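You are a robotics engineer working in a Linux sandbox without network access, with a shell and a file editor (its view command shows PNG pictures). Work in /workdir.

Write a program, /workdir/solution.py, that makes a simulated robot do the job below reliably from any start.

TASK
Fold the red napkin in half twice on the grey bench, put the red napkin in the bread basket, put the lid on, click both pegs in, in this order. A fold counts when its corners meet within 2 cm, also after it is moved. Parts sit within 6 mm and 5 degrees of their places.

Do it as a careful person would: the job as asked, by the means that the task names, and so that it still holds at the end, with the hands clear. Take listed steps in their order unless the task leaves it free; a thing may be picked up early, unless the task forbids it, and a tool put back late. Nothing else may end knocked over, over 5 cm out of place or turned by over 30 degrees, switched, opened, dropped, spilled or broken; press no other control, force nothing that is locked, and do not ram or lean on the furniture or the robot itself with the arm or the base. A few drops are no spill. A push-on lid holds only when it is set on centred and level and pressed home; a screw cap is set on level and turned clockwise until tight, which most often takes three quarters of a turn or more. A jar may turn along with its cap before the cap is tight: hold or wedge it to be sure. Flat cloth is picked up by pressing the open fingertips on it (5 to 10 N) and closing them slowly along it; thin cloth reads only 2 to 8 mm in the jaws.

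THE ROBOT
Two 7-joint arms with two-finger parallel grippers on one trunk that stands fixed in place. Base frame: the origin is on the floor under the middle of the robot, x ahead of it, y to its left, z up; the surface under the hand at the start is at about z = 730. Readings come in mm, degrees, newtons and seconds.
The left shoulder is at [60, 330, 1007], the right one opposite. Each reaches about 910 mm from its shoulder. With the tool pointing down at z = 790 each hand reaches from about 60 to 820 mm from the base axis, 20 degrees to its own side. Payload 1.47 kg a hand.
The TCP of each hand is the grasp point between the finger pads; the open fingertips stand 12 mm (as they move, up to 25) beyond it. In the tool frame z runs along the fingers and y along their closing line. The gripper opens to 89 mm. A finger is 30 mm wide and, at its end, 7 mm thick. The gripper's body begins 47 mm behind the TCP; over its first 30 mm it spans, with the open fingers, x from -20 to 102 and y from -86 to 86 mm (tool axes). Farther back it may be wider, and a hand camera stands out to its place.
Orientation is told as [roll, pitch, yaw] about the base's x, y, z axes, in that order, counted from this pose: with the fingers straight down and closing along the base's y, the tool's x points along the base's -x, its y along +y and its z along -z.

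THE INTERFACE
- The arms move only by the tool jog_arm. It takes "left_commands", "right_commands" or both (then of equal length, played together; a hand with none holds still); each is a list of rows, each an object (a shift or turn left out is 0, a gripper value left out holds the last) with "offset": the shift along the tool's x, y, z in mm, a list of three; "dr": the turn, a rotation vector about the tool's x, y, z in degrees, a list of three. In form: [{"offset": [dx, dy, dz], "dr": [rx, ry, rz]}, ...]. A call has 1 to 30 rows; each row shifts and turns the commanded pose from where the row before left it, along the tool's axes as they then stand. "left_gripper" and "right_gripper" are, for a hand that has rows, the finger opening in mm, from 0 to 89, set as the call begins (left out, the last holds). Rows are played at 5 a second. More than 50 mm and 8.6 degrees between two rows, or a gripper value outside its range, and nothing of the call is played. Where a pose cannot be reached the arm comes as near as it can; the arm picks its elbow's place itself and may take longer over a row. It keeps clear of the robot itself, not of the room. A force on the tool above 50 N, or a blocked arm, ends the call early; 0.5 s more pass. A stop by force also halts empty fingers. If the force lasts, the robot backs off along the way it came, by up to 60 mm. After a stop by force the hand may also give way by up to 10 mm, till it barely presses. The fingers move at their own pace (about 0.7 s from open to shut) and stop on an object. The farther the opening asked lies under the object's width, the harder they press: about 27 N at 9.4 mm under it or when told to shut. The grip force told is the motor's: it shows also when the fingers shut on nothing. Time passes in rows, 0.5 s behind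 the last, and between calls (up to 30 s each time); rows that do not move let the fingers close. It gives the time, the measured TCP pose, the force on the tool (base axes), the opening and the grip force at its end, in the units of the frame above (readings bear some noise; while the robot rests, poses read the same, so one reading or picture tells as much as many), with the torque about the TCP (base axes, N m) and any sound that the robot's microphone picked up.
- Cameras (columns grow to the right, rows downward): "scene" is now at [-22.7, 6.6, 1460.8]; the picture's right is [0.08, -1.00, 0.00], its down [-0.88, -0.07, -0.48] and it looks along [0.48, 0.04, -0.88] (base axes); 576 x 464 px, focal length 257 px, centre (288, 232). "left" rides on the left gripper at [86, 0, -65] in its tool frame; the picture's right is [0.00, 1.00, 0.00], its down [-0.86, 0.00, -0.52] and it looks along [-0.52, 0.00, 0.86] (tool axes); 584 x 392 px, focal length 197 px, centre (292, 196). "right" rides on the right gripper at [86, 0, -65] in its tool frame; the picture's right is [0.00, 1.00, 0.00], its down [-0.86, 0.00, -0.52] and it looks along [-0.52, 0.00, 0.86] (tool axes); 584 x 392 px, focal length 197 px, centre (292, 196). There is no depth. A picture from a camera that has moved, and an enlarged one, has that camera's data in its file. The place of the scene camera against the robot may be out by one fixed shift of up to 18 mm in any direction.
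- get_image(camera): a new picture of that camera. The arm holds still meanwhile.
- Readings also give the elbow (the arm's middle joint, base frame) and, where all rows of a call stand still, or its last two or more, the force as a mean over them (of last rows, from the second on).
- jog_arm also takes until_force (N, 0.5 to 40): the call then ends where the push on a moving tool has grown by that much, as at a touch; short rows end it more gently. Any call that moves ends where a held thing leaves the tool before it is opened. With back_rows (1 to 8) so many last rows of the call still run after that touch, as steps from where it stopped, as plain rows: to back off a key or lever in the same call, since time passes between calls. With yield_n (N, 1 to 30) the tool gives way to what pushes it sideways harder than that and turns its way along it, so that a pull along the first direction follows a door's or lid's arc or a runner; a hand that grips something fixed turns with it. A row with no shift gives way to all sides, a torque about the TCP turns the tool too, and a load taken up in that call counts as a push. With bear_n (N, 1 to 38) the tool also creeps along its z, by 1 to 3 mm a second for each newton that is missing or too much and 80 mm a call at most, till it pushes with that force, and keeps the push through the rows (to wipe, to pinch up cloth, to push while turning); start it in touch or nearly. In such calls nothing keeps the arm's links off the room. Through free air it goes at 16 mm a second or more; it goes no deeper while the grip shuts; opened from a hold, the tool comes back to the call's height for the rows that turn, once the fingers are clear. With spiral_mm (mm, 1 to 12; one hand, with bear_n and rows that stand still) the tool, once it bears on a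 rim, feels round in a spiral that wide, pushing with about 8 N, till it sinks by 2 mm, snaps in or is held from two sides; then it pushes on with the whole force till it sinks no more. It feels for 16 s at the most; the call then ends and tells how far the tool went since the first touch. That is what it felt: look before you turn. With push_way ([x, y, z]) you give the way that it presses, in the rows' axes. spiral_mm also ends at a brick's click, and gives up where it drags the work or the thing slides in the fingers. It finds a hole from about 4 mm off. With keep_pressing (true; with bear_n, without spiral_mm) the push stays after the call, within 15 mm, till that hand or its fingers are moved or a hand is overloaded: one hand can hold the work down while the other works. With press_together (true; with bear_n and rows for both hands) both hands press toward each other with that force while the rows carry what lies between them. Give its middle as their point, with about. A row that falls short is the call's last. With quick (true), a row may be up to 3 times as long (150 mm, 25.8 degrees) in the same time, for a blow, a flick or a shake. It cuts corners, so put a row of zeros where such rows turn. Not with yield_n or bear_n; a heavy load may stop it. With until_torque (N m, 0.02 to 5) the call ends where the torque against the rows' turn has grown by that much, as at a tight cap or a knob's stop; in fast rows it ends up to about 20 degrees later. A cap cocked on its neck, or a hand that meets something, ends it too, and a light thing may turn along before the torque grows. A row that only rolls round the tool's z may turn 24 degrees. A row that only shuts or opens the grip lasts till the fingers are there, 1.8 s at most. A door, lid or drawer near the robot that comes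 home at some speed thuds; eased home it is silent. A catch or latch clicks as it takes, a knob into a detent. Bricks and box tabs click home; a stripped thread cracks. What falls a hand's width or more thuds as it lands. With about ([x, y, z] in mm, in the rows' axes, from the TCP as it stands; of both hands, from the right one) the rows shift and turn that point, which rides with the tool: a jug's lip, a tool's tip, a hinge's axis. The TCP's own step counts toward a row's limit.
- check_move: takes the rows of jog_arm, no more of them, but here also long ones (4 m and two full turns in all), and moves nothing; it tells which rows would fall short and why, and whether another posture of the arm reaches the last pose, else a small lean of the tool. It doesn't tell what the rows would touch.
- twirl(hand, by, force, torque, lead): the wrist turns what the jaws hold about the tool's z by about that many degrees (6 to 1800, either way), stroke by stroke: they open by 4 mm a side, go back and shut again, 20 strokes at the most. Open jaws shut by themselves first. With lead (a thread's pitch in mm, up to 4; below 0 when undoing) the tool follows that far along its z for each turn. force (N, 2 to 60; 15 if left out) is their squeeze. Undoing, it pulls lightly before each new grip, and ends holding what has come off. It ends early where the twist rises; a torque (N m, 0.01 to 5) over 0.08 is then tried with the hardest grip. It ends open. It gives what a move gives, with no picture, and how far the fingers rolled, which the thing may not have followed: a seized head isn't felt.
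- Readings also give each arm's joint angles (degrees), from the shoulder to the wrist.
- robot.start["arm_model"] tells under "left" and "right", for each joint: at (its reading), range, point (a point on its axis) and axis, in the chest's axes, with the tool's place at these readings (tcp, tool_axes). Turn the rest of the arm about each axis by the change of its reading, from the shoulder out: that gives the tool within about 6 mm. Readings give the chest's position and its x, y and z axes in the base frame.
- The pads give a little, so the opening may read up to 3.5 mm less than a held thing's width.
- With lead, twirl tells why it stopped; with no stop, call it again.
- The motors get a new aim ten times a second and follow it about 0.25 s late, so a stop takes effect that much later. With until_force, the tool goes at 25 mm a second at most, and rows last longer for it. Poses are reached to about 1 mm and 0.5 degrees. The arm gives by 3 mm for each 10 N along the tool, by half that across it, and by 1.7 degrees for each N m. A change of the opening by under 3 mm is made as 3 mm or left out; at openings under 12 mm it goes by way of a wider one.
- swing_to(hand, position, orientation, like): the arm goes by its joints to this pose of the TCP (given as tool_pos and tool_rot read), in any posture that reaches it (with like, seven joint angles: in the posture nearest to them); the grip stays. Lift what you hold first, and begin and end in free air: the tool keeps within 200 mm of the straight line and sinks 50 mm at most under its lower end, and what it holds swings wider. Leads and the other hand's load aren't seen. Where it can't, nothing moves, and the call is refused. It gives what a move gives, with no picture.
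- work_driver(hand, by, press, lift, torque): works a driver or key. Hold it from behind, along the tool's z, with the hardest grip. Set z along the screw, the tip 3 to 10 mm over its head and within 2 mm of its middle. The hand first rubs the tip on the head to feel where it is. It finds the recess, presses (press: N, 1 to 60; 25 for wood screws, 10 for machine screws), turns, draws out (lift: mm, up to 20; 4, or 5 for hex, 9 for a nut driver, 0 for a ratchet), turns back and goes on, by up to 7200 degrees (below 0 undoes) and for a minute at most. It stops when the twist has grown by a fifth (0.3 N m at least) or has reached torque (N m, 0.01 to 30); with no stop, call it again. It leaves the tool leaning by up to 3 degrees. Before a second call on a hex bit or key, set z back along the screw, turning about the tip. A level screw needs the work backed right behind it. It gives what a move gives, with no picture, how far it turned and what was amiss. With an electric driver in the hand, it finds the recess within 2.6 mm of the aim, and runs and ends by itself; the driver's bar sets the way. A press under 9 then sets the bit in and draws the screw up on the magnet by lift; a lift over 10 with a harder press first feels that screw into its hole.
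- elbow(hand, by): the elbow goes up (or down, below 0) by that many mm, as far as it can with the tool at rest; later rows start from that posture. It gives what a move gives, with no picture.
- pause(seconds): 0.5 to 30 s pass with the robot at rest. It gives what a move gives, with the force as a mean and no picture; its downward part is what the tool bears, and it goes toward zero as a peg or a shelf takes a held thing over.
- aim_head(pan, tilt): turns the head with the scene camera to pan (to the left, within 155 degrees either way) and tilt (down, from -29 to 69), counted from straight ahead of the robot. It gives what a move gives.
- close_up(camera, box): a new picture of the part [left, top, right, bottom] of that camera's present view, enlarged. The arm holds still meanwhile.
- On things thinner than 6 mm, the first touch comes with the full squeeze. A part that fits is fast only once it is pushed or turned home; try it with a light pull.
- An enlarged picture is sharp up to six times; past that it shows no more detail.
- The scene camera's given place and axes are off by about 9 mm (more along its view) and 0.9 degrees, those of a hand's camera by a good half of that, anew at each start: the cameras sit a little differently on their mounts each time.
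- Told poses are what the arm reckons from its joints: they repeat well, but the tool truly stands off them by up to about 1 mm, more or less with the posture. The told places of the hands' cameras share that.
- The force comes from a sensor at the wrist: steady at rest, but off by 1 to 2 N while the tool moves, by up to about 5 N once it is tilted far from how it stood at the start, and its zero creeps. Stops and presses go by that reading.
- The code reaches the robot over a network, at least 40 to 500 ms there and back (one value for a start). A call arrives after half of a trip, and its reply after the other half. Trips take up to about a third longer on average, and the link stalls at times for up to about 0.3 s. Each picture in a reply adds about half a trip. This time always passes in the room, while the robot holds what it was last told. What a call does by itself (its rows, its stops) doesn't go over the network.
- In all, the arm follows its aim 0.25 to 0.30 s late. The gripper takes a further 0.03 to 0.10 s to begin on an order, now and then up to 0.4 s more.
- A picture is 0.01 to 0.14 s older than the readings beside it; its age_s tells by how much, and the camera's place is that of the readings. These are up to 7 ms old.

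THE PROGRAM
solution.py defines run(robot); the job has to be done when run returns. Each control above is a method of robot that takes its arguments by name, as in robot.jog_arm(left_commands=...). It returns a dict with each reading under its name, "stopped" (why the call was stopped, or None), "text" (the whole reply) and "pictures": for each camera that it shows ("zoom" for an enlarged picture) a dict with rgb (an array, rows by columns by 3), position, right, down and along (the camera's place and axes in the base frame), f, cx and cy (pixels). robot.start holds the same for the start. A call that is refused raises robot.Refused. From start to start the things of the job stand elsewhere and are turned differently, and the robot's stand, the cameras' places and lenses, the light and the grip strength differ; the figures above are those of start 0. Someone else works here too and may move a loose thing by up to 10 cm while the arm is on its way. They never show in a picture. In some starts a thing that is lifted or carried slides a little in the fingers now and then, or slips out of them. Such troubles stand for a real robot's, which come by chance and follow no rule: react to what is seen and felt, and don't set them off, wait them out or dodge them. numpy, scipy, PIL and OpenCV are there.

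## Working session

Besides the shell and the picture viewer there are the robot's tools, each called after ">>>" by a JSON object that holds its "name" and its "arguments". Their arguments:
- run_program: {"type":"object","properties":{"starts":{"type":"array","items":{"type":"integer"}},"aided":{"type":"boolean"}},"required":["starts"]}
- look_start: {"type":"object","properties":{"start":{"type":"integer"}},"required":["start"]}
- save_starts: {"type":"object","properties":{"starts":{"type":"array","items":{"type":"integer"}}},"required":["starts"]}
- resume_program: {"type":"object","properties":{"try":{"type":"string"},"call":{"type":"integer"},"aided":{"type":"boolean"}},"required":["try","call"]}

Start 0 reads:
time_s: 0.0
left_tool_pos: [427.4, 176.7, 1003.5]
left_tool_rot: [0.0, 0.0, 0.0]
left_ft_force: [0.0, 0.0, 0.0]
left_torque: [0.0, 0.0, 0.0]
left_opening: 88.8
left_finger_force: 0.1
left_joint angles: [38.8, -15.5, -14.6, 126.4, -4.2, 68.7, -153.8]
left_elbow: [45.0, 359.0, 1303.0]
right_tool_pos: [418.6, -198.7, 1034.7]
right_tool_rot: [-0.1, -0.1, 0.2]
right_ft_force: [0.0, 0.0, 0.0]
right_torque: [0.0, 0.0, 0.0]
right_opening: 88.8
right_finger_force: 0.1
right_joint angles: [80.2, -31.2, -48.0, 123.8, -23.2, 79.1, -138.9]
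right_elbow: [77.8, -457.2, 1275.9]
chest position: [0.0, 0.0, 1007.1]
chest axes: [[1.0, 0.0004, 0.0], [-0.0004, 1.0, 0.0], [0.0, 0.0, 1.0]]
head pan, tilt: [4.7, 61.5]
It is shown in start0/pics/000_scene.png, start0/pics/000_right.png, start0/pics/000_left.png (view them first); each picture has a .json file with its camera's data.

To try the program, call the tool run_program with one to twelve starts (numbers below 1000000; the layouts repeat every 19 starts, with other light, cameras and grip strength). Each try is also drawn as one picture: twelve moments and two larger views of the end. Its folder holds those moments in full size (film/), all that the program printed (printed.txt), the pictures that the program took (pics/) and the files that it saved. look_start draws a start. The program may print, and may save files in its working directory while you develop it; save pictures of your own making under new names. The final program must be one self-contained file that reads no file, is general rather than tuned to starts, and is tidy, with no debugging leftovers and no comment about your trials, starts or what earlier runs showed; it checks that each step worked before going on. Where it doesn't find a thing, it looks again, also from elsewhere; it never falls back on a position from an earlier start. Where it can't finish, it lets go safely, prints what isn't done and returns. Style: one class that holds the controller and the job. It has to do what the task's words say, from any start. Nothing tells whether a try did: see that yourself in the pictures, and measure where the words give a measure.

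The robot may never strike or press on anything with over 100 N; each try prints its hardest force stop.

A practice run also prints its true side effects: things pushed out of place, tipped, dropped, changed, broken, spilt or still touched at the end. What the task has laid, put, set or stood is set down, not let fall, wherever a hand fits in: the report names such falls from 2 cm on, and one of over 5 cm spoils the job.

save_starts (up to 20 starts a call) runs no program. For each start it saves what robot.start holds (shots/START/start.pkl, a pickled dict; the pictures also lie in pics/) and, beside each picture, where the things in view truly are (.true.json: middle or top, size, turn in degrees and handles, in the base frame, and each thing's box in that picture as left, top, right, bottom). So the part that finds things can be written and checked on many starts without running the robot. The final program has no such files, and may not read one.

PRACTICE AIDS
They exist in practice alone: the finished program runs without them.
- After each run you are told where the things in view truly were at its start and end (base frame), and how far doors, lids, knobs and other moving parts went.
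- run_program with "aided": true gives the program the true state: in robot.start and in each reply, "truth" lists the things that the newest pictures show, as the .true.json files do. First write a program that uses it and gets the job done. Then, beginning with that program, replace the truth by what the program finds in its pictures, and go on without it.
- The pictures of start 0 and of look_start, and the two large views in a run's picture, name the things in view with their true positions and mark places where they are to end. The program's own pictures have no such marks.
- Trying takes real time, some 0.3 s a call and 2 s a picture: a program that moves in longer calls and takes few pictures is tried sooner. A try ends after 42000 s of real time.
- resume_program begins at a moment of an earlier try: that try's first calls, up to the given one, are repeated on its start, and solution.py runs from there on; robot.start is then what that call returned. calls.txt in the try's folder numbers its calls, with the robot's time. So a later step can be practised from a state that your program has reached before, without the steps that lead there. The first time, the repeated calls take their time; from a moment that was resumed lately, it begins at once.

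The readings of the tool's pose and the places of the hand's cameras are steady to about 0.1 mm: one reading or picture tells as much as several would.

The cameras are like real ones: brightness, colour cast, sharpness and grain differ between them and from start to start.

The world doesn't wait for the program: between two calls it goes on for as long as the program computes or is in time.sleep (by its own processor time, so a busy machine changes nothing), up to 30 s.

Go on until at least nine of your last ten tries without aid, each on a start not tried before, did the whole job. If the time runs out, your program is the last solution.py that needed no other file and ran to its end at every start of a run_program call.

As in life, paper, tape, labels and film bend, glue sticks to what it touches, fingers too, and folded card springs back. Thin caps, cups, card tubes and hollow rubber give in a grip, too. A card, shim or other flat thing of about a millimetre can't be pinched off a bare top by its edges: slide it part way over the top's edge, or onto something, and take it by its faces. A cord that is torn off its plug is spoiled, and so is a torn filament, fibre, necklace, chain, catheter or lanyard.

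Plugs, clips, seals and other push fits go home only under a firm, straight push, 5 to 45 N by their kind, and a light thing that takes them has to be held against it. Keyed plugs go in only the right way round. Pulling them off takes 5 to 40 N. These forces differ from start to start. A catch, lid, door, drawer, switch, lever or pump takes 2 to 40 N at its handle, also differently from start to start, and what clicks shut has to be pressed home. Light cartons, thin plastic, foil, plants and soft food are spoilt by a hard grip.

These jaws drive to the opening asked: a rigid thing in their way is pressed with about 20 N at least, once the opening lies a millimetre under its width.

```bash
cd /workdir && ls -laR . | head -50 && cat start0/pics/*.json; nproc; free -g; python3 --version
```

```text
.:
total 16
drwxr-xr-x  4 agent agent 4096 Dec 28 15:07 .
drwxr-xr-x 22 root  root  4096 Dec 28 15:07 ..
drwxr-xr-x  2 agent agent 4096 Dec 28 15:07 pics
drwxr-xr-x  3 agent agent 4096 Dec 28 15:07 start0

./pics:
total 8
drwxr-xr-x 2 agent agent 4096 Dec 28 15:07 .
drwxr-xr-x 4 agent agent 4096 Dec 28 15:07 ..

./start0:
total 12
drwxr-xr-x 3 agent agent 4096 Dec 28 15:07 .
drwxr-xr-x 4 agent agent 4096 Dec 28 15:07 ..
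drwxr-xr-x 2 agent agent 4096 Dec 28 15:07 pics

./start0/pics:
total 1080
drwxr-xr-x 2 agent agent   4096 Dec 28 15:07 .
drwxr-xr-x 3 agent agent   4096 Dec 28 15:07 ..
-rw-r--r-- 1 agent agent    192 Jan  1  1970 000_left.json
-rw-r--r-- 1 agent agent 360799 Jan  1  1970 000_left.png
-rw-r--r-- 1 agent agent    195 Jan  1  1970 000_right.json
-rw-r--r-- 1 agent agent 302089 Jan  1  1970 000_right.png
-rw-r--r-- 1 agent agent    192 Jan  1  1970 000_scene.json
-rw-r--r-- 1 agent agent 414069 Jan  1  1970 000_scene.png
{"position": [341.8, 177.6, 1068.6], "right": [-0.001, 1.0, 0.0015], "down": [0.8569, 0.0001, 0.5156], "along": [0.5156, 0.0019, -0.8569], "f": 196.6, "cx": 292.0, "cy": 196.0, "age_s": 0.112}{"position": [332.7, -197.9, 1098.8], "right": [-0.0036, 1.0, -0.0005], "down": [0.8555, 0.0034, 0.5177], "along": [0.5177, 0.0015, -0.8555], "f": 196.6, "cx": 292.0, "cy": 196.0, "age_s": 0.103}{"position": [-22.7, 6.6, 1460.8], "right": [0.0831, -0.9965, 0.0], "down": [-0.8759, -0.0731, -0.4769], "along": [0.4752, 0.0396, -0.879], "f": 256.9, "cx": 288.0, "cy": 232.0, "age_s": 0.13}2
               total        used        free      shared  buff/cache   available
Mem:               3           0           3           0           0           3
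Swap:              0           0           0
Python 3.13.15
```

View /workdir/start0/pics/000_scene.png

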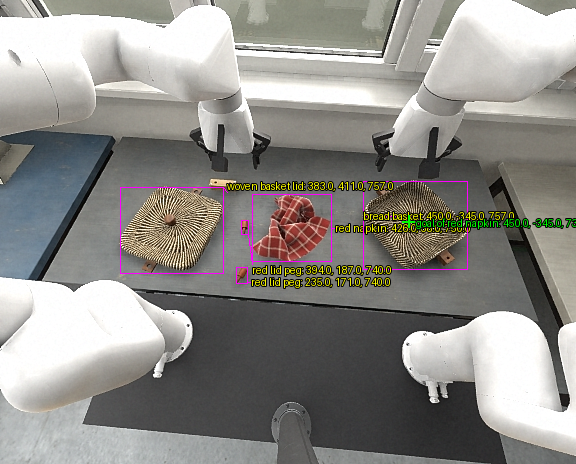

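View /workdir/start0/pics/000_right.png

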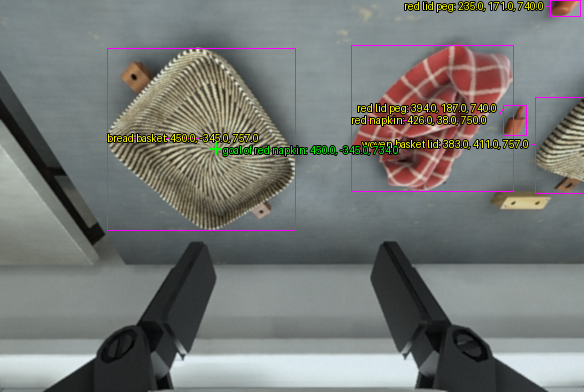

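View /workdir/start0/pics/000_left.png

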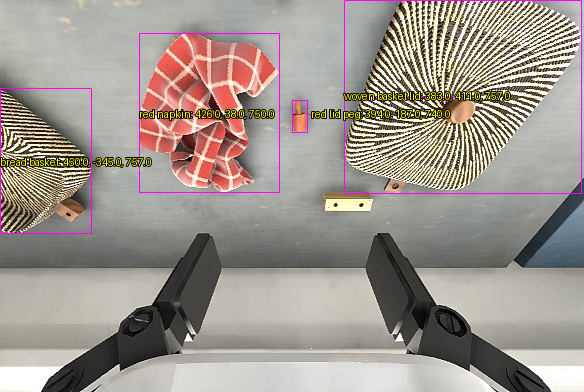

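>>> {"name": "save_starts", "arguments": {"starts": [0,1,2,3,4,5,6,7,8,9,10,11,12,13,14,15,16,17,18,19]}}

```text
shots/0: start.pkl, pics/000_scene.true.json, pics/000_right.true.json, pics/000_left.true.json
shots/1: start.pkl, pics/000_scene.true.json, pics/000_right.true.json, pics/000_left.true.json
shots/2: start.pkl, pics/000_scene.true.json, pics/000_right.true.json, pics/000_left.true.json
shots/3: start.pkl, pics/000_scene.true.json, pics/000_right.true.json, pics/000_left.true.json
shots/4: start.pkl, pics/000_scene.true.json, pics/000_right.true.json, pics/000_left.true.json
shots/5: start.pkl, pics/000_scene.true.json, pics/000_right.true.json, pics/000_left.true.json
shots/6: start.pkl, pics/000_scene.true.json, pics/000_right.true.json, pics/000_left.true.json
shots/7: start.pkl, pics/000_scene.true.json, pics/000_right.true.json, pics/000_left.true.json
shots/8: start.pkl, pics/000_scene.true.json, pics/000_right.true.json, pics/000_left.true.json
shots/9: start.pkl, pics/000_scene.true.json, pics/000_right.true.json, pics/000_left.true.json
shots/10: start.pkl, pics/000_scene.true.json, pics/000_right.true.json, pics/000_left.true.json
shots/11: start.pkl, pics/000_scene.true.json, pics/000_right.true.json, pics/000_left.true.json
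shots/12: start.pkl, pics/000_scene.true.json, pics/000_right.true.json, pics/000_left.true.json
shots/13: start.pkl, pics/000_scene.true.json, pics/000_right.true.json, pics/000_left.true.json
shots/14: start.pkl, pics/000_scene.true.json, pics/000_right.true.json, pics/000_left.true.json
shots/15: start.pkl, pics/000_scene.true.json, pics/000_right.true.json, pics/000_left.true.json
shots/16: start.pkl, pics/000_scene.true.json, pics/000_right.true.json, pics/000_left.true.json
shots/17: start.pkl, pics/000_scene.true.json, pics/000_right.true.json, pics/000_left.true.json
shots/18: start.pkl, pics/000_scene.true.json, pics/000_right.true.json, pics/000_left.true.json
shots/19: start.pkl, pics/000_scene.true.json, pics/000_right.true.json, pics/000_left.true.json
```

```bash
cd /workdir && ls shots/0 shots/0/pics; cat shots/0/pics/000_scene.true.json; echo; cat shots/0/pics/000_left.true.json; python3 -c "
import pickle
d=pickle.load(open('shots/0/start.pkl','rb'))
for k,v in d.items():
    if k!='pictures': print(k,':',v)
print(d['pictures'].keys(), d['pictures']['left'].keys())
"; pip list 2>/dev/null; which gcc g++ cc clang
```

```text
shots/0:
pics
start.pkl

shots/0/pics:
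000_left.json
000_left.png
000_left.true.json
000_right.json
000_right.png
000_right.true.json
000_scene.json
000_scene.png
000_scene.true.json
{"time_s": 0.0, "things": [{"name": "red napkin", "centre": [426.0, 38.0, 750.0], "corners": [[298.0, 19.0, 738.0], [446.0, -89.0, 735.0], [520.0, 85.0, 731.0], [336.0, 157.0, 731.0]], "top_z": 790.0, "own_corners": [[520.0, 85.0, 731.0], [451.0, -18.0, 731.0], [446.0, -89.0, 735.0], [336.0, 157.0, 731.0]], "lies_open": 0.3, "box": [252, 194, 331, 261]}, {"name": "grey bench", "top": [475.0, 40.0, 730.0], "size": [1380.0, 580.0], "yaw": -90.0}, {"name": "bread basket", "top": [450.0, -345.0, 734.0], "size": [220.0, 220.0], "yaw": -55.0}, {"name": "bread basket", "centre": [450.0, -345.0, 757.0], "size": [244.0, 314.0, 54.0], "yaw": -55.0, "tilt": 0, "foot_top_z": [730.0, 784.0], "box": [363, 181, 467, 269]}, {"name": "woven basket lid", "centre": [383.0, 411.0, 757.0], "size": [257.0, 318.0, 54.0], "yaw": -104.0, "tilt": 0, "foot_top_z": [730.0, 784.0], "box": [120, 187, 223, 273]}, {"name": "red lid peg", "centre": [394.0, 187.0, 740.0], "size": [21.0, 21.0, 46.0], "yaw": 7.0, "tilt": 90, "foot_top_z": [730.0, 751.0], "box": [241, 220, 248, 234]}, {"name": "red lid peg", "centre": [235.0, 171.0, 740.0], "size": [21.0, 21.0, 46.0], "yaw": -21.0, "tilt": 90, "foot_top_z": [730.0, 751.0], "box": [236, 267, 247, 283]}]}
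{"time_s": 0.0, "things": [{"name": "red napkin", "centre": [426.0, 38.0, 750.0], "corners": [[298.0, 19.0, 738.0], [446.0, -89.0, 735.0], [520.0, 85.0, 731.0], [336.0, 157.0, 731.0]], "top_z": 790.0, "own_corners": [[520.0, 85.0, 731.0], [451.0, -18.0, 731.0], [446.0, -89.0, 735.0], [336.0, 157.0, 731.0]], "lies_open": 0.3, "box": [139, 33, 279, 192]}, {"name": "grey bench", "top": [475.0, 40.0, 730.0], "size": [1380.0, 580.0], "yaw": -90.0}, {"name": "bread basket", "top": [450.0, -345.0, 734.0], "size": [220.0, 220.0], "yaw": -55.0}, {"name": "bread basket", "centre": [450.0, -345.0, 757.0], "size": [244.0, 314.0, 54.0], "yaw": -55.0, "tilt": 0, "foot_top_z": [730.0, 784.0], "box": [0, 88, 91, 233]}, {"name": "woven basket lid", "centre": [383.0, 411.0, 757.0], "size": [257.0, 318.0, 54.0], "yaw": -104.0, "tilt": 0, "foot_top_z": [730.0, 784.0], "box": [344, 0, 581, 193]}, {"name": "red lid peg", "centre": [394.0, 187.0, 740.0], "size": [21.0, 21.0, 46.0], "yaw": 7.0, "tilt": 90, "foot_top_z": [730.0, 751.0], "box": [292, 100, 307, 132]}, {"name": "red lid peg", "centre": [235.0, 171.0, 740.0], "size": [21.0, 21.0, 46.0], "yaw": -21.0, "tilt": 90, "foot_top_z": [730.0, 751.0]}]}stopped : None
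text : time_s: 0.0
left_tool_pos: [427.4, 176.7, 1003.5]
left_tool_rot: [0.0, 0.0, 0.0]
left_ft_force: [0.0, 0.0, 0.0]
left_torque: [0.0, 0.0, 0.0]
left_opening: 88.8
left_finger_force: 0.1
left_joint angles: [38.8, -15.5, -14.6, 126.4, -4.2, 68.7, -153.8]
left_elbow: [45.0, 359.0, 1303.0]
right_tool_pos: [418.6, -198.7, 1034.7]
right_tool_rot: [-0.1, -0.1, 0.2]
right_ft_force: [0.0, 0.0, 0.0]
right_torque: [0.0, 0.0, 0.0]
right_opening: 88.8
right_finger_force: 0.1
right_joint angles: [80.2, -31.2, -48.0, 123.8, -23.2, 79.1, -138.9]
right_elbow: [77.8, -457.2, 1275.9]
chest position: [0.0, 0.0, 1007.1]
chest axes: [[1.0, 0.0004, 0.0], [-0.0004, 1.0, 0.0], [0.0, 0.0, 1.0]]
head pan, tilt: [4.7, 61.5]
time_s : 0.0
left_tool_pos : [427.4, 176.7, 1003.5]
left_tool_rot : [0.0, 0.0, 0.0]
left_ft_force : [0.0, 0.0, 0.0]
left_torque : [0.0, 0.0, 0.0]
left_opening : 88.8
left_finger_force : 0.1
left_joint angles : [38.8, -15.5, -14.6, 126.4, -4.2, 68.7, -153.8]
left_elbow : [45.0, 359.0, 1303.0]
right_tool_pos : [418.6, -198.7, 1034.7]
right_tool_rot : [-0.1, -0.1, 0.2]
right_ft_force : [0.0, 0.0, 0.0]
right_torque : [0.0, 0.0, 0.0]
right_opening : 88.8
right_finger_force : 0.1
right_joint angles : [80.2, -31.2, -48.0, 123.8, -23.2, 79.1, -138.9]
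right_elbow : [77.8, -457.2, 1275.9]
chest position : [0.0, 0.0, 1007.1]
chest axes : [[1.0, 0.0004, 0.0], [-0.0004, 1.0, 0.0], [0.0, 0.0, 1.0]]
head pan, tilt : [4.7, 61.5]
arm_model : {'left': {'at': [38.78, -15.46, -14.57, 126.39, -4.16, 68.66, -153.78], 'range': [[-175.0, 175.0], [-116.0, 118.0], [-175.0, 175.0], [-3.0, 181.0], [-175.0, 175.0], [-95.0, 178.0], [-175.0, 175.0]], 'point': [[60.0, 330.0, 0.0], [60.0, 330.0, 0.0], [-0.9, 378.9, 282.4], [45.6, 358.5, 295.9], [359.4, 210.2, 243.2], [359.4, 210.2, 243.2], [427.6, 176.6, 146.2]], 'axis': [[0.0, 0.0, -1.0], [0.6264, 0.7795, 0.0], [0.2078, -0.167, -0.9638], [0.4172, 0.9064, -0.0671], [-0.8355, 0.4115, 0.3642], [0.442, 0.897, 0.0005], [0.0001, -0.0007, 1.0]], 'slides': [False, False, False, False, False, False, False], 'tcp': [427.6, 176.7, -3.6], 'tool_axes': [[-1.0, 0.0002, 0.0001], [0.0002, 1.0, 0.0007], [-0.0001, 0.0007, -1.0]]}, 'right': {'at': [80.18, -31.19, -47.99, 123.8, -23.21, 79.11, -138.89], 'range': [[-175.0, 175.0], [-116.0, 118.0], [-175.0, 175.0], [-3.0, 181.0], [-175.0, 175.0], [-95.0, 178.0], [-175.0, 175.0]], 'point': [[60.0, -330.0, 0.0], [60.0, -330.0, 0.0], [34.1, -479.5, 250.7], [77.7, -456.5, 268.9], [360.8, -248.8, 274.5], [360.8, -248.8, 274.5], [418.1, -198.8, 177.6]], 'axis': [[0.0, 0.0, 1.0], [-0.9854, 0.1705, 0.0], [-0.0883, -0.5103, 0.8555], [-0.5511, 0.7404, 0.3848], [0.7386, 0.6474, -0.188], [-0.6595, 0.7517, -0.0025], [0.0024, -0.0012, -1.0]], 'slides': [False, False, False, False, False, False, False], 'tcp': [418.5, -199.0, 27.8], 'tool_axes': [[-1.0, -0.0026, -0.0024], [-0.0026, 1.0, -0.0012], [0.0024, -0.0012, -1.0]]}}
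dict_keys(['scene', 'right', 'left']) dict_keys(['position', 'right', 'down', 'along', 'f', 'cx', 'cy', 'age_s', 'rgb'])which: no gcc in (/usr/local/sbin:/usr/local/bin:/usr/sbin:/usr/bin:/sbin:/bin)
which: no g++ in (/usr/local/sbin:/usr/local/bin:/usr/sbin:/usr/bin:/sbin:/bin)
which: no cc in (/usr/local/sbin:/usr/local/bin:/usr/sbin:/usr/bin:/sbin:/bin)
which: no clang in (/usr/local/sbin:/usr/local/bin:/usr/sbin:/usr/bin:/sbin:/bin)
```

```bash
cd /workdir && mkdir -p view && python3 -c "
from PIL import Image
import pickle
for g in range(2):
    W=Image.new('RGB',(576*3,270*4))
    for i in range(10):
        s=g*10+i
        d=pickle.load(open(f'shots/{s}/start.pkl','rb'))
        im=Image.fromarray(d['pictures']['scene']['rgb']).crop((0,90,576,360))
        W.paste(im,((i%3)*576,(i//3)*270))
    W.save(f'view/all{g}.png')
"
```

```text
(no output)
```

View /workdir/view/all0.png

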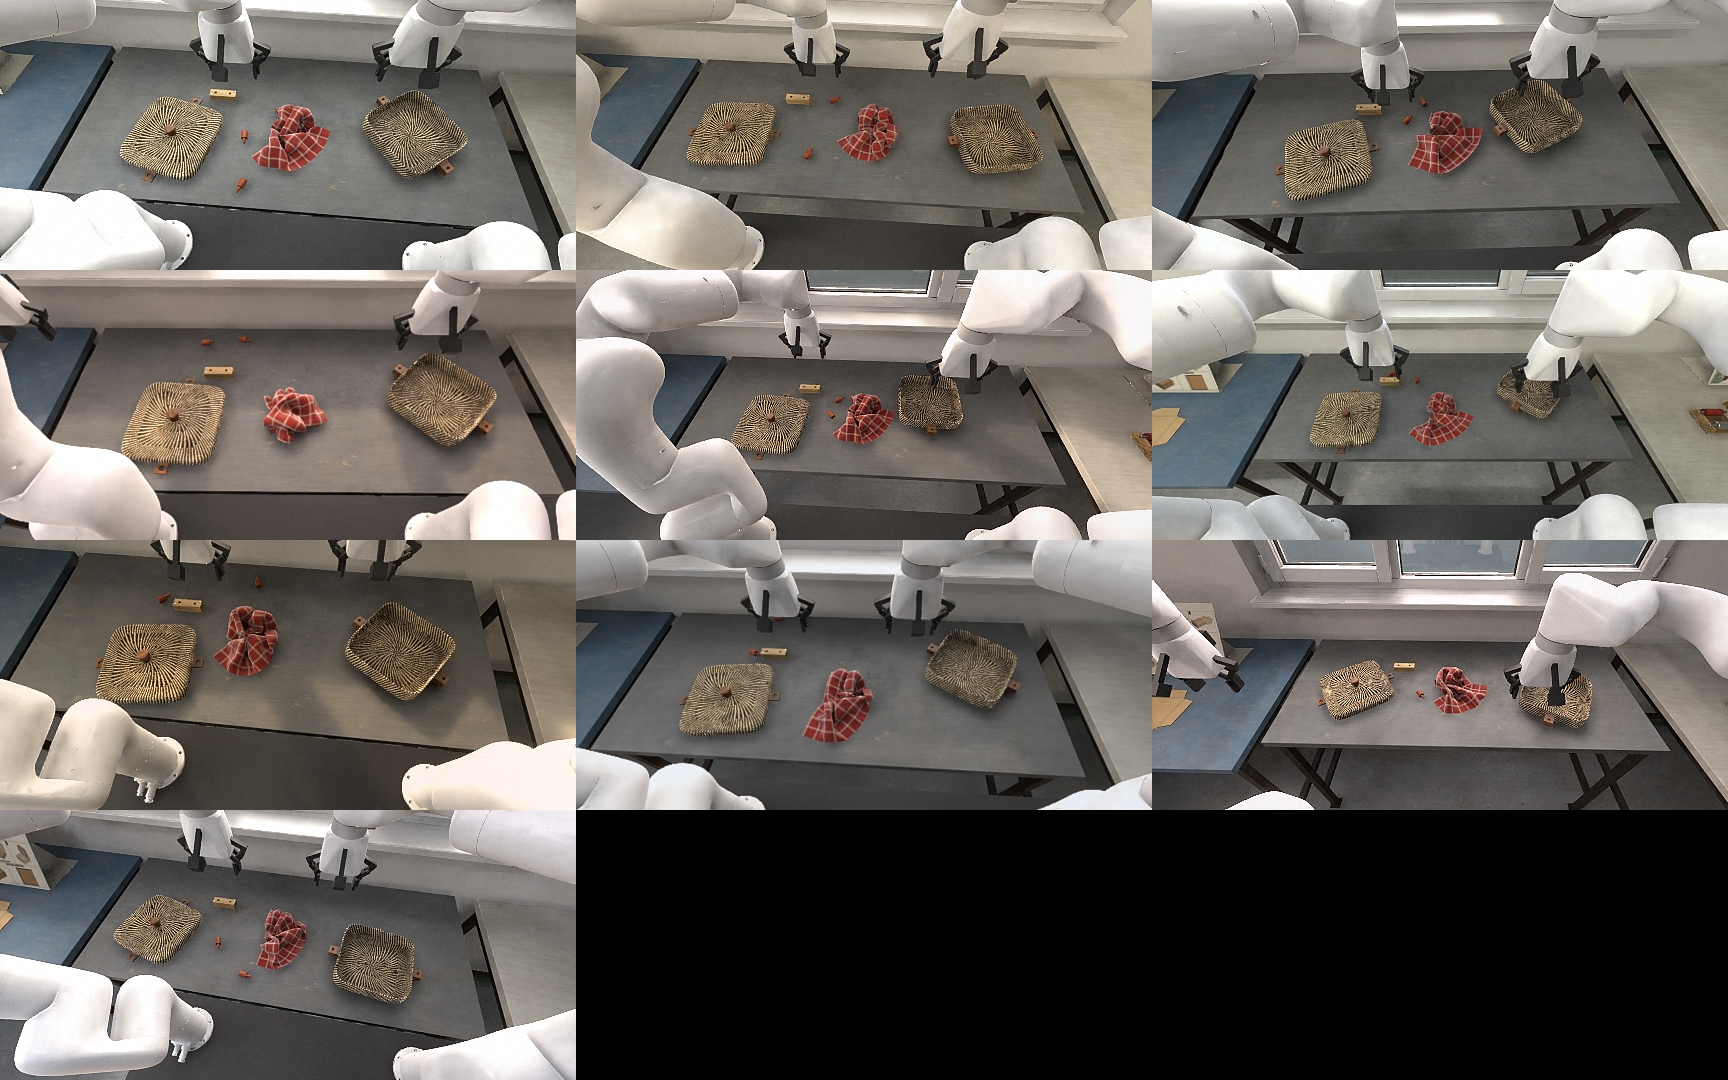

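View /workdir/view/all1.png

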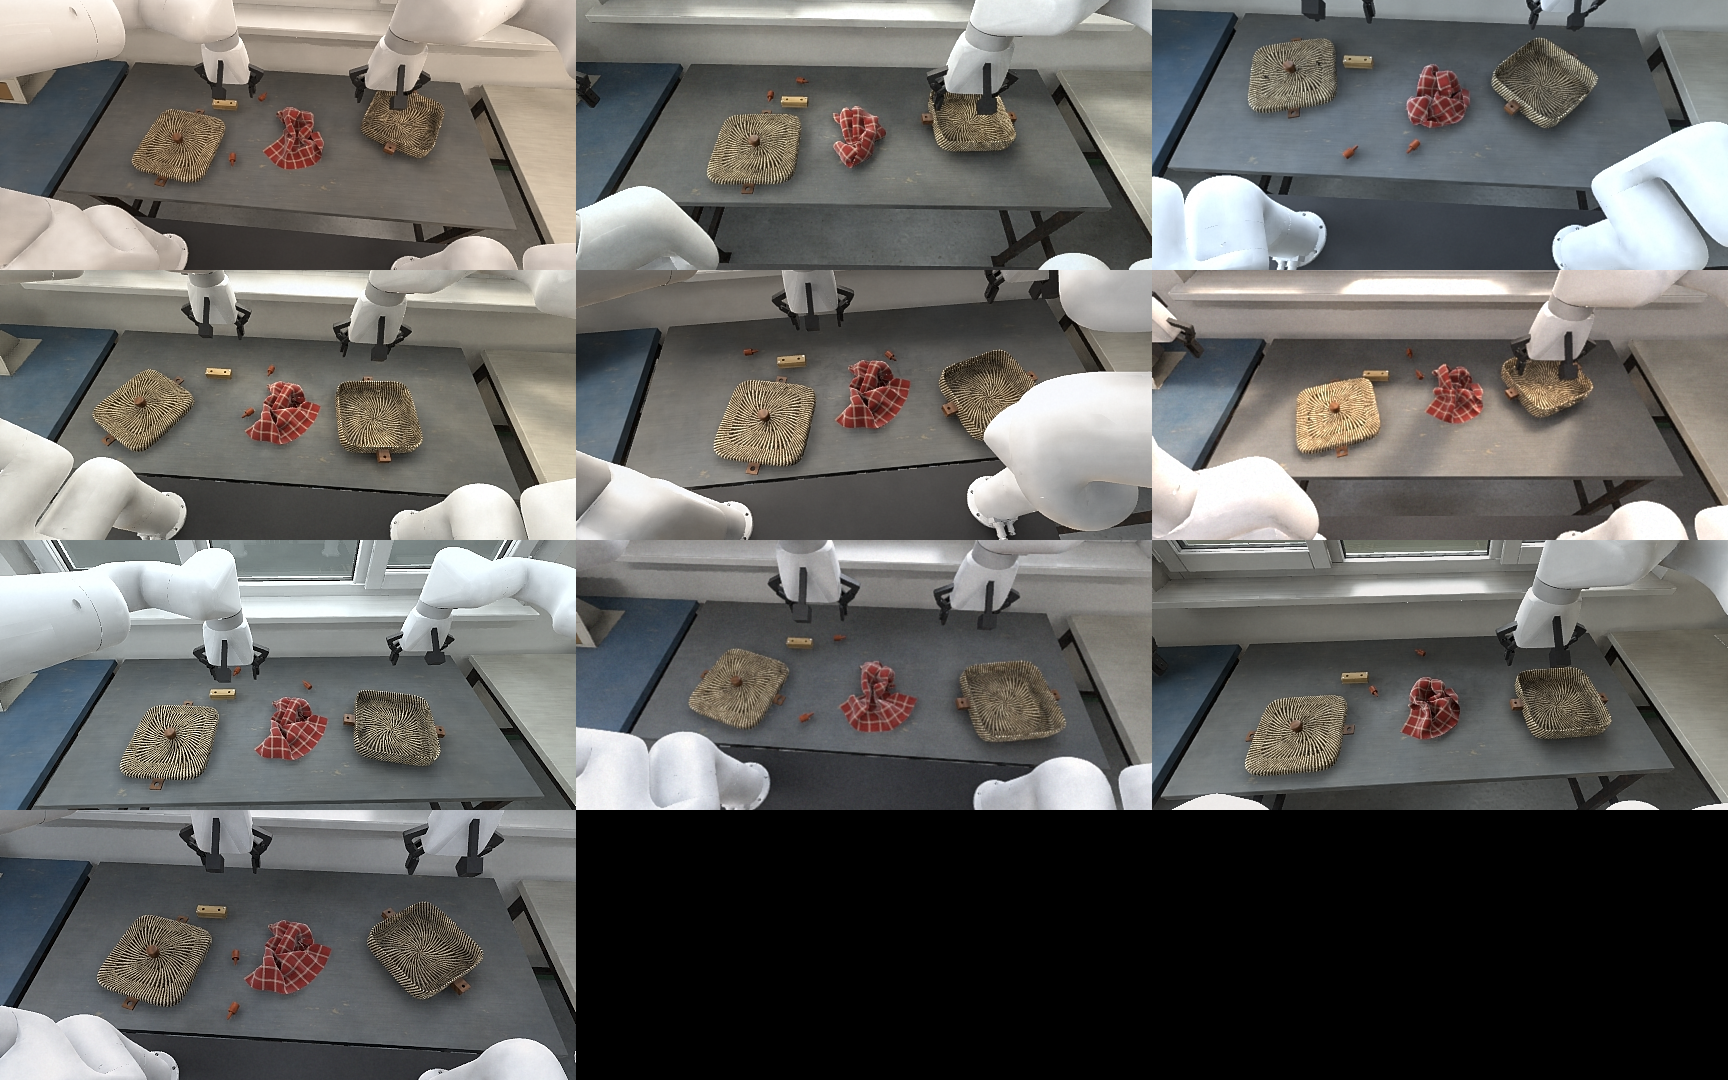

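```bash
cd /workdir && python3 -c "
import json,pickle,glob
for s in range(20):
    d=pickle.load(open(f'shots/{s}/start.pkl','rb'))
    print('==',s,d['left_tool_pos'],d['left_tool_rot'],d['right_tool_pos'],d['right_tool_rot'],d['chest position'],d['head pan, tilt'],[ (k,round(v['f'])) for k,v in d['pictures'].items()], d['pictures']['scene']['position'])
    print('   ',d['left_joint angles'],d['right_joint angles'])
    seen=set()
    for c in ['scene','left','right']:
        t=json.load(open(f'shots/{s}/pics/000_{c}.true.json'))
        for th in t['things']:
            th.pop('box',None)
            k=json.dumps(th)
            if k in seen: continue
            seen.add(k)
            th.pop('corners',None)
            print('     ',*[ (str(v).replace('.0','')) for v in th.values()])
"; python3 -c "
import numpy, scipy, cv2, PIL; print(numpy.__version__, scipy.__version__, cv2.__version__, PIL.__version__)"; ls $(python3 -c "import site;print(site.getsitepackages()[0])")
```

```text
== 0 [427.4, 176.7, 1003.5] [0.0, 0.0, 0.0] [418.6, -198.7, 1034.7] [-0.1, -0.1, 0.2] [0.0, 0.0, 1007.1] [4.7, 61.5] [('scene', 257), ('right', 197), ('left', 197)] [ -22.7    6.6 1460.8]
    [38.8, -15.5, -14.6, 126.4, -4.2, 68.7, -153.8] [80.2, -31.2, -48.0, 123.8, -23.2, 79.1, -138.9]
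      red napkin [426, 38, 750] 790 [[520, 85, 731], [451, -18, 731], [446, -89, 735], [336, 157, 731]] 0.3
      grey bench [475, 40, 730] [1380, 580] -90
      bread basket [450, -345, 734] [220, 220] -55
      bread basket [450, -345, 757] [244, 314, 54] -55 0 [730, 784]
      woven basket lid [383, 411, 757] [257, 318, 54] -104 0 [730, 784]
      red lid peg [394, 187, 740] [21, 21, 46] 7 90 [730, 751]
      red lid peg [235, 171, 740] [21, 21, 46] -21 90 [730, 751]
== 1 [510.0, 150.9, 977.3] [0.0, 0.0, 0.0] [425.2, -183.2, 1073.1] [0.0, -0.1, 0.0] [-0.1, -0.1, 1007.0] [2.7, 57.9] [('scene', 240), ('right', 197), ('left', 197)] [ -16.7    4.  1466. ]
    [13.1, 2.5, 8.8, 112.4, -0.4, 65.1, -157.9] [82.7, -27.7, -47.7, 115.8, -20.3, 84.0, -139.4]
      red napkin [487, -15, 752] 800 [[581, 15, 745], [512, -66, 731], [494, -62, 778], [433, 114, 731]] 0.26
      grey bench [525, 40, 730] [1380, 580] -90
      bread basket [464, -425, 734] [220, 220] -170
      bread basket [464, -425, 757] [244, 314, 54] -170 0 [730, 784]
      woven basket lid [439, 481, 757] [257, 318, 54] -178 0 [730, 784]
      red lid peg [617, 142, 740] [21, 21, 46] 132 90 [730, 751]
      red lid peg [373, 201, 740] [21, 21, 46] 159 90 [730, 751]
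== 2 [484.9, 107.7, 978.3] [-0.1, -0.1, 0.1] [401.5, -231.0, 1075.7] [-0.1, 0.0, -0.1] [0.0, 0.1, 1007.0] [-1.3, 54.3] [('scene', 275), ('right', 197), ('left', 197)] [ -11.3   -2.1 1471.4]
    [19.0, 1.4, 8.7, 113.4, -0.2, 65.1, -152.2] [77.2, -37.4, -43.5, 120.9, -24.8, 88.3, -138.9]
      red napkin [526, -34, 748] 790 [[641, 12, 734], [553, -87, 731], [552, -162, 749], [427, 89, 731]] 0.32
      bread basket [602, -346, 734] [220, 220] -153
      bread basket [602, -346, 757] [244, 314, 54] -153 0 [730, 784]
      woven basket lid [458, 342, 757] [257, 318, 54] 16 0 [730, 784]
      red lid peg [607, 93, 740] [21, 21, 46] 148 90 [730, 751]
      red lid peg [692, 43, 740] [21, 21, 46] -157 90 [730, 751]
== 3 [479.7, 630.5, 981.0] [0.0, -0.3, -0.1] [445.0, -293.9, 995.4] [0.0, -0.1, 0.0] [-0.1, 0.0, 1007.0] [0.2, 58.9] [('scene', 284), ('right', 197), ('left', 197)] [-1.8100e+01  2.0000e-01  1.4646e+03]
    [4.4, 10.9, -43.3, 104.7, 8.3, 67.3, 138.3] [71.7, -33.4, -55.1, 128.2, -28.0, 74.3, -150.3]
      red napkin [404, 1, 751] 800 [[472, 85, 732], [430, -34, 730], [445, -37, 731], [356, 54, 731]] 0.2
      grey bench [475, -10, 730] [1380, 580] -90
      bread basket [458, -444, 734] [220, 220] 134
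      bread basket [458, -444, 757] [244, 314, 54] 134 0 [730, 784]
      woven basket lid [377, 337, 757] [257, 318, 54] -94 0 [730, 784]
      red lid peg [705, 162, 740] [21, 21, 46] 73 90 [730, 751]
      red lid peg [691, 292, 740] [21, 21, 46] 101 90 [730, 751]
== 4 [606.5, 234.0, 979.9] [0.0, 0.0, 0.1] [414.9, -204.8, 1049.5] [0.0, 0.0, 0.0] [-0.2, 0.0, 1007.0] [2.9, 53.6] [('scene', 224), ('right', 197), ('left', 197)] [ -10.4    4.6 1472.6]
    [-28.0, 21.3, 45.4, 94.2, -15.9, 71.2, -159.4] [80.2, -32.8, -47.0, 122.3, -23.6, 82.1, -138.5]
      red napkin [526, 38, 750] 790 [[620, 85, 731], [551, -18, 731], [546, -89, 735], [436, 157, 731]] 0.3
      grey bench [575, 40, 730] [1380, 580] -90
      bread basket [597, -228, 734] [220, 220] -92
      bread basket [597, -228, 757] [244, 314, 54] -92 0 [730, 784]
      woven basket lid [470, 400, 757] [257, 318, 54] -95 0 [730, 784]
      red lid peg [524, 177, 740] [21, 21, 46] -141 90 [730, 751]
      red lid peg [602, 145, 740] [21, 21, 46] 126 90 [730, 751]
== 5 [431.5, 166.7, 1058.1] [0.0, -0.1, -0.1] [387.2, -252.8, 1050.8] [-0.2, -0.1, 0.1] [0.1, 0.1, 1007.0] [-0.1, 53.3] [('scene', 220), ('right', 197), ('left', 197)] [-9.8000e+00 -2.0000e-01  1.4731e+03]
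    [39.7, -14.8, -14.0, 116.8, -3.6, 77.4, -153.1] [73.8, -42.9, -42.7, 127.9, -27.7, 86.9, -138.7]
      red napkin [521, -2, 752] 806 [[640, 37, 731], [553, -67, 731], [514, -139, 731], [433, 129, 731]] 0.32
      grey bench [625, -10, 730] [1380, 580] -90
      bread basket [653, -404, 734] [220, 220] -131
      bread basket [653, -404, 757] [244, 314, 54] -131 0 [730, 784]
      woven basket lid [503, 380, 757] [257, 318, 54] -88 0 [730, 784]
      red lid peg [751, 239, 740] [21, 21, 46] -43 90 [730, 751]
      red lid peg [724, 111, 740] [21, 21, 46] -176 90 [730, 751]
== 6 [467.9, 257.9, 978.5] [-0.1, -0.1, 0.2] [448.4, -114.8, 1034.1] [0.0, 0.0, 0.0] [-0.1, 0.0, 1006.9] [6.7, 64.7] [('scene', 282), ('right', 197), ('left', 197)] [ -28.3    8.7 1456.5]
    [86.4, -32.0, -65.4, 125.2, -30.4, 71.9, -144.7] [36.3, -6.8, -6.9, 113.3, -0.9, 73.4, -150.3]
      red napkin [458, 159, 755] 803 [[562, 190, 732], [476, 106, 730], [470, 123, 753], [383, 271, 731]] 0.27
      grey bench [475, 140, 730] [1380, 580] -90
      bread basket [446, -278, 734] [220, 220] 143
      bread basket [446, -278, 757] [244, 314, 54] 143 0 [730, 784]
      woven basket lid [339, 449, 757] [257, 318, 54] 6 0 [730, 784]
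      red lid peg [582, 475, 740] [21, 21, 46] 138 90 [730, 751]
      red lid peg [682, 176, 740] [21, 21, 46] -163 90 [730, 751]
== 7 [477.9, 248.6, 1006.8] [0.0, 0.1, 0.1] [458.9, -59.8, 1031.2] [-0.1, 0.0, 0.1] [-0.1, -0.1, 1007.2] [3.9, 54.2] [('scene', 268), ('right', 197), ('left', 197)] [ -11.3    6.2 1471.7]
    [73.2, -18.2, -55.6, 120.2, -15.8, 71.1, -155.7] [30.3, 0.6, 3.8, 105.7, -0.1, 73.8, -145.9]
      red napkin [433, 115, 750] 794 [[538, 172, 735], [468, 65, 731], [461, 59, 758], [303, 229, 731]] 0.31
      grey bench [525, 140, 730] [1380, 580] -90
      bread basket [569, -302, 734] [220, 220] -31
      bread basket [569, -302, 757] [244, 314, 54] -31 0 [730, 784]
      woven basket lid [417, 485, 757] [257, 318, 54] 6 0 [730, 784]
      red lid peg [606, 457, 740] [21, 21, 46] 66 90 [730, 751]
      red lid peg [790, 425, 740] [21, 21, 46] -79 90 [730, 751]
== 8 [393.1, 552.5, 1058.2] [0.0, 0.0, 0.1] [410.1, -214.9, 1032.5] [0.0, -0.1, 0.0] [-0.0, -0.0, 1007.1] [1.9, 46.3] [('scene', 246), ('right', 197), ('left', 197)] [-6.0000e-01  3.3000e+00  1.4849e+03]
    [-32.4, -15.3, -1.1, 117.8, -0.3, 77.5, 146.6] [79.1, -35.4, -47.4, 126.2, -25.6, 80.4, -137.9]
      red napkin [694, -37, 753] 805 [[778, 8, 731], [728, -110, 731], [712, -175, 731], [622, 50, 731]] 0.3
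      grey bench [725, -60, 730] [1380, 580] -90
      bread basket [651, -429, 734] [220, 220] -115
      bread basket [651, -429, 757] [244, 314, 54] -115 0 [730, 784]
      woven basket lid [683, 369, 757] [257, 318, 54] 31 0 [730, 784]
      red lid peg [723, 25, 740] [21, 21, 46] -171 90 [728, 752]
      red lid peg [647, 99, 740] [21, 21, 46] 36 90 [730, 751]
== 9 [434.5, 285.4, 1044.0] [0.0, 0.1, 0.0] [462.4, -25.7, 1016.4] [-0.1, 0.0, -0.1] [0.1, -0.0, 1007.0] [9.8, 60.5] [('scene', 228), ('right', 197), ('left', 197)] [ -22.    13.9 1462.2]
    [68.5, -33.1, -48.1, 122.9, -24.3, 81.5, -150.7] [26.2, 5.3, 11.4, 102.6, -1.2, 72.3, -141.9]
      red napkin [446, 128, 751] 791 [[553, 189, 738], [494, 74, 731], [506, 88, 750], [309, 194, 731]] 0.28
      grey bench [475, 140, 730] [1380, 580] -90
      bread basket [379, -209, 734] [220, 220] -9
      bread basket [379, -209, 757] [244, 314, 54] -9 0 [730, 784]
      woven basket lid [397, 599, 757] [257, 318, 54] -107 0 [730, 784]
      red lid peg [365, 351, 740] [21, 21, 46] 22 90 [730, 751]
      red lid peg [260, 217, 740] [21, 21, 46] 82 90 [730, 751]
== 10 [456.6, 177.5, 986.5] [0.0, 0.0, 0.1] [421.5, -190.0, 1032.6] [0.0, 0.0, 0.0] [0.1, 0.1, 1007.0] [5.1, 57.9] [('scene', 251), ('right', 197), ('left', 197)] [ -17.     7.6 1465.9]
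    [35.5, -9.5, -13.6, 123.6, -2.4, 65.6, -156.9] [81.0, -29.3, -48.6, 123.1, -22.0, 78.2, -139.0]
      red napkin [500, -1, 751] 798 [[588, 59, 731], [526, -45, 731], [488, -45, 767], [422, 116, 731]] 0.28
      grey bench [525, 40, 730] [1380, 580] -90
      bread basket [584, -372, 734] [220, 220] -115
      bread basket [584, -372, 757] [244, 314, 54] -115 0 [730, 784]
      woven basket lid [422, 401, 757] [257, 318, 54] -99 0 [730, 784]
      red lid peg [373, 209, 740] [21, 21, 46] 10 90 [730, 751]
      red lid peg [665, 147, 740] [21, 21, 46] 152 90 [730, 751]
== 11 [452.5, 665.1, 996.7] [0.0, 0.0, 0.0] [412.4, -210.4, 1049.3] [0.0, -0.1, 0.0] [0.1, -0.1, 1006.8] [0.6, 53.1] [('scene', 287), ('right', 197), ('left', 197)] [-9.5000e+00  9.0000e-01  1.4734e+03]
    [-37.2, 7.9, -3.4, 102.5, 0.5, 69.6, 139.1] [79.4, -33.9, -46.5, 123.0, -24.2, 82.5, -138.5]
      red napkin [569, 9, 754] 793 [[657, 98, 736], [614, -18, 731], [642, -4, 777], [515, 84, 731]] 0.22
      bread basket [631, -361, 734] [220, 220] 3
      bread basket [631, -361, 757] [244, 314, 54] 3 0 [730, 784]
      woven basket lid [511, 324, 757] [257, 318, 54] -88 0 [730, 784]
      red lid peg [732, 328, 740] [21, 21, 46] 2 90 [730, 751]
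      red lid peg [820, 224, 740] [21, 21, 46] 75 90 [730, 751]
== 12 [419.4, 195.3, 1086.2] [0.2, 0.0, 0.0] [539.6, -244.7, 981.4] [0.0, 0.0, 0.0] [-0.2, 0.1, 1007.2] [3.4, 63.1] [('scene', 286), ('right', 197), ('left', 197)] [ -25.2    4.5 1458.7]
    [63.8, -23.1, -34.5, 115.4, -13.0, 84.2, -147.1] [-67.8, 25.9, 89.2, 110.0, -27.4, 71.7, -149.5]
      red napkin [487, 25, 752] 800 [[596, 49, 731], [514, -28, 731], [513, -47, 752], [441, 119, 731]] 0.25
      grey bench [525, 40, 730] [1380, 580] -90
      bread basket [549, -293, 734] [220, 220] -135
      bread basket [549, -293, 757] [244, 314, 54] -135 0 [730, 784]
      woven basket lid [550, 480, 757] [257, 318, 54] -76 0 [730, 784]
      red lid peg [314, 85, 740] [21, 21, 46] -36 90 [730, 751]
      red lid peg [293, 251, 740] [21, 21, 46] 140 90 [730, 751]
== 13 [493.3, 204.5, 993.6] [0.0, 0.0, 0.1] [433.2, -162.6, 1011.5] [0.0, 0.0, 0.0] [-0.2, 0.1, 1006.9] [3.3, 59.2] [('scene', 250), ('right', 197), ('left', 197)] [ -18.8    4.7 1464. ]
    [99.7, -21.8, -74.5, 116.5, -22.3, 71.0, -146.0] [83.0, -22.3, -51.1, 122.7, -18.0, 72.6, -140.4]
      red napkin [426, 38, 750] 790 [[520, 85, 731], [451, -18, 731], [446, -89, 735], [336, 157, 731]] 0.3
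      grey bench [475, 40, 730] [1380, 580] -90
      bread basket [407, -263, 734] [220, 220] -86
      bread basket [407, -263, 757] [244, 314, 54] -86 0 [730, 784]
      woven basket lid [395, 505, 757] [257, 318, 54] 59 0 [730, 784]
      red lid peg [395, 155, 740] [21, 21, 46] -43 90 [730, 751]
      red lid peg [582, 99, 740] [21, 21, 46] -16 90 [730, 751]
== 14 [459.2, 60.9, 1001.4] [0.0, 0.0, 0.0] [429.5, -360.4, 1062.9] [0.0, 0.0, 0.1] [-0.1, 0.1, 1006.9] [-5.7, 62.7] [('scene', 280), ('right', 197), ('left', 197)] [ -24.7   -7.6 1459.2]
    [29.0, 1.1, 5.1, 109.9, -0.1, 69.0, -145.9] [-62.7, -32.4, 44.1, 121.0, 22.0, 83.9, 154.2]
      red napkin [426, -62, 750] 790 [[520, -15, 731], [451, -118, 731], [446, -189, 735], [336, 57, 731]] 0.3
      grey bench [475, -60, 730] [1380, 580] -90
      bread basket [364, -414, 734] [220, 220] 17
      bread basket [364, -414, 757] [244, 314, 54] 17 0 [730, 784]
      woven basket lid [349, 252, 757] [257, 318, 54] -103 0 [730, 784]
      red lid peg [543, -142, 740] [21, 21, 46] 35 90 [730, 751]
      red lid peg [614, 323, 740] [21, 21, 46] 94 90 [730, 751]
== 15 [475.1, 636.6, 1026.8] [0.0, 0.0, 0.0] [407.0, -220.9, 1043.4] [0.1, -0.2, 0.0] [0.0, -0.0, 1006.7] [-0.7, 55.0] [('scene', 270), ('right', 197), ('left', 197)] [-1.2100e+01 -1.1000e+00  1.4705e+03]
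    [-22.2, 7.6, -15.3, 98.2, 2.0, 74.5, 142.1] [78.0, -36.4, -46.0, 125.3, -25.5, 82.4, -138.3]
      red napkin [594, -50, 749] 796 [[688, 17, 731], [627, -85, 731], [610, -103, 753], [505, 56, 731]] 0.29
      grey bench [575, -10, 730] [1380, 580] -90
      bread basket [623, -369, 734] [220, 220] 26
      bread basket [623, -369, 757] [244, 314, 54] 26 0 [730, 784]
      woven basket lid [492, 342, 757] [257, 318, 54] 106 0 [730, 784]
      red lid peg [666, 81, 740] [21, 21, 46] -154 90 [730, 751]
      red lid peg [772, 119, 740] [21, 21, 46] 12 90 [730, 751]
== 16 [480.0, 126.6, 1023.9] [0.0, 0.0, 0.0] [555.3, -342.4, 995.4] [0.0, -0.1, -0.1] [-0.1, 0.0, 1007.0] [-1.5, 46.1] [('scene', 265), ('right', 197), ('left', 197)] [-2.0000e-01 -2.6000e+00  1.4853e+03]
    [18.9, -2.3, 6.8, 110.1, 0.3, 72.2, -154.4] [104.4, -38.2, -86.2, 105.2, -38.7, 80.4, -153.2]
      red napkin [526, -12, 750] 790 [[620, 34, 731], [551, -68, 731], [546, -139, 735], [436, 107, 731]] 0.3
      grey bench [575, -10, 730] [1380, 580] -90
      bread basket [500, -342, 734] [220, 220] 170
      bread basket [500, -342, 757] [244, 314, 54] 170 0 [730, 784]
      woven basket lid [472, 366, 757] [257, 318, 54] -93 0 [730, 784]
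      red lid peg [775, 201, 740] [21, 21, 46] -22 90 [730, 751]
      red lid peg [703, -77, 740] [21, 21, 46] -146 90 [730, 751]
== 17 [371.9, 122.9, 1081.2] [0.0, 0.0, 0.1] [419.3, -197.2, 1033.0] [0.0, 0.0, 0.0] [0.2, -0.0, 1007.1] [3.6, 60.0] [('scene', 249), ('right', 197), ('left', 197)] [ -20.1    5.2 1462.9]
    [60.8, -22.0, -22.0, 118.2, -8.1, 82.5, -138.5] [80.4, -30.8, -48.3, 123.8, -23.0, 78.7, -138.8]
      red napkin [376, -6, 752] 801 [[478, 29, 731], [400, -66, 731], [357, -136, 739], [320, 113, 731]] 0.31
      grey bench [475, 40, 730] [1380, 580] -90
      bread basket [362, -408, 734] [220, 220] -171
      bread basket [362, -408, 757] [244, 314, 54] -171 0 [730, 784]
      woven basket lid [366, 447, 757] [257, 318, 54] 164 0 [730, 784]
      red lid peg [592, 142, 740] [21, 21, 46] 101 90 [730, 751]
      red lid peg [273, 206, 740] [21, 21, 46] 124 90 [730, 751]
== 18 [395.2, 549.0, 1085.3] [0.1, 0.0, -0.1] [396.0, -239.4, 1076.2] [0.0, 0.0, 0.0] [-0.1, -0.2, 1006.9] [-2.5, 49.5] [('scene', 277), ('right', 197), ('left', 197)] [  -4.7   -4.3 1479.3]
    [-31.6, -15.1, -1.3, 113.2, -0.4, 81.9, 147.1] [76.3, -39.4, -42.8, 122.0, -25.6, 89.1, -138.9]
      red napkin [536, -35, 752] 799 [[640, 11, 731], [572, -97, 731], [568, -71, 767], [435, 71, 731]] 0.27
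      grey bench [575, -10, 730] [1380, 580] -90
      bread basket [506, -443, 734] [220, 220] -178
      bread basket [506, -443, 757] [244, 314, 54] -178 0 [730, 784]
      woven basket lid [447, 371, 757] [257, 318, 54] -179 0 [730, 784]
      red lid peg [590, 162, 740] [21, 21, 46] 31 90 [730, 751]
      red lid peg [780, 7, 740] [21, 21, 46] -125 90 [730, 751]
== 19 [436.2, 154.6, 1051.9] [0.0, 0.0, 0.1] [435.0, -251.6, 1068.8] [0.1, 0.1, 0.0] [-0.0, 0.1, 1007.0] [3.0, 58.7] [('scene', 298), ('right', 197), ('left', 197)] [ -18.1    4.4 1464.7]
    [40.2, -12.8, -13.5, 116.1, -3.1, 76.4, -152.2] [91.3, -44.2, -54.7, 116.5, -34.6, 92.2, -135.6]
      red napkin [426, 38, 750] 790 [[520, 85, 731], [451, -18, 731], [446, -89, 735], [336, 157, 731]] 0.3
      grey bench [475, 40, 730] [1380, 580] -90
      bread basket [450, -345, 734] [220, 220] -55
      bread basket [450, -345, 757] [244, 314, 54] -55 0 [730, 784]
      woven basket lid [383, 411, 757] [257, 318, 54] -104 0 [730, 784]
      red lid peg [394, 187, 740] [21, 21, 46] 7 90 [730, 751]
      red lid peg [235, 171, 740] [21, 21, 46] -21 90 [730, 751]
2.3.5 1.16.1 4.12.0 12.3.0
OpenGL
PIL
__pycache__
absl
absl_py-2.2.2.dist-info
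etils
etils-1.12.0.dist-info
fsspec
fsspec-2024.12.0.dist-info
glfw
glfw-2.10.0.dist-info
importlib_resources
importlib_resources-6.4.4.dist-info
mujoco
mujoco-3.10.0.dist-info
mujoco.libs
numpy
numpy-2.3.5.dist-info
numpy.libs
pillow-12.3.0.dist-info
pillow.libs
pyopengl-3.1.10.dist-info
scipy
scipy-1.16.1.dist-info
scipy.libs
typing_extensions-4.15.0.dist-info
typing_extensions.py
zipp
zipp-3.21.0.dist-info
```

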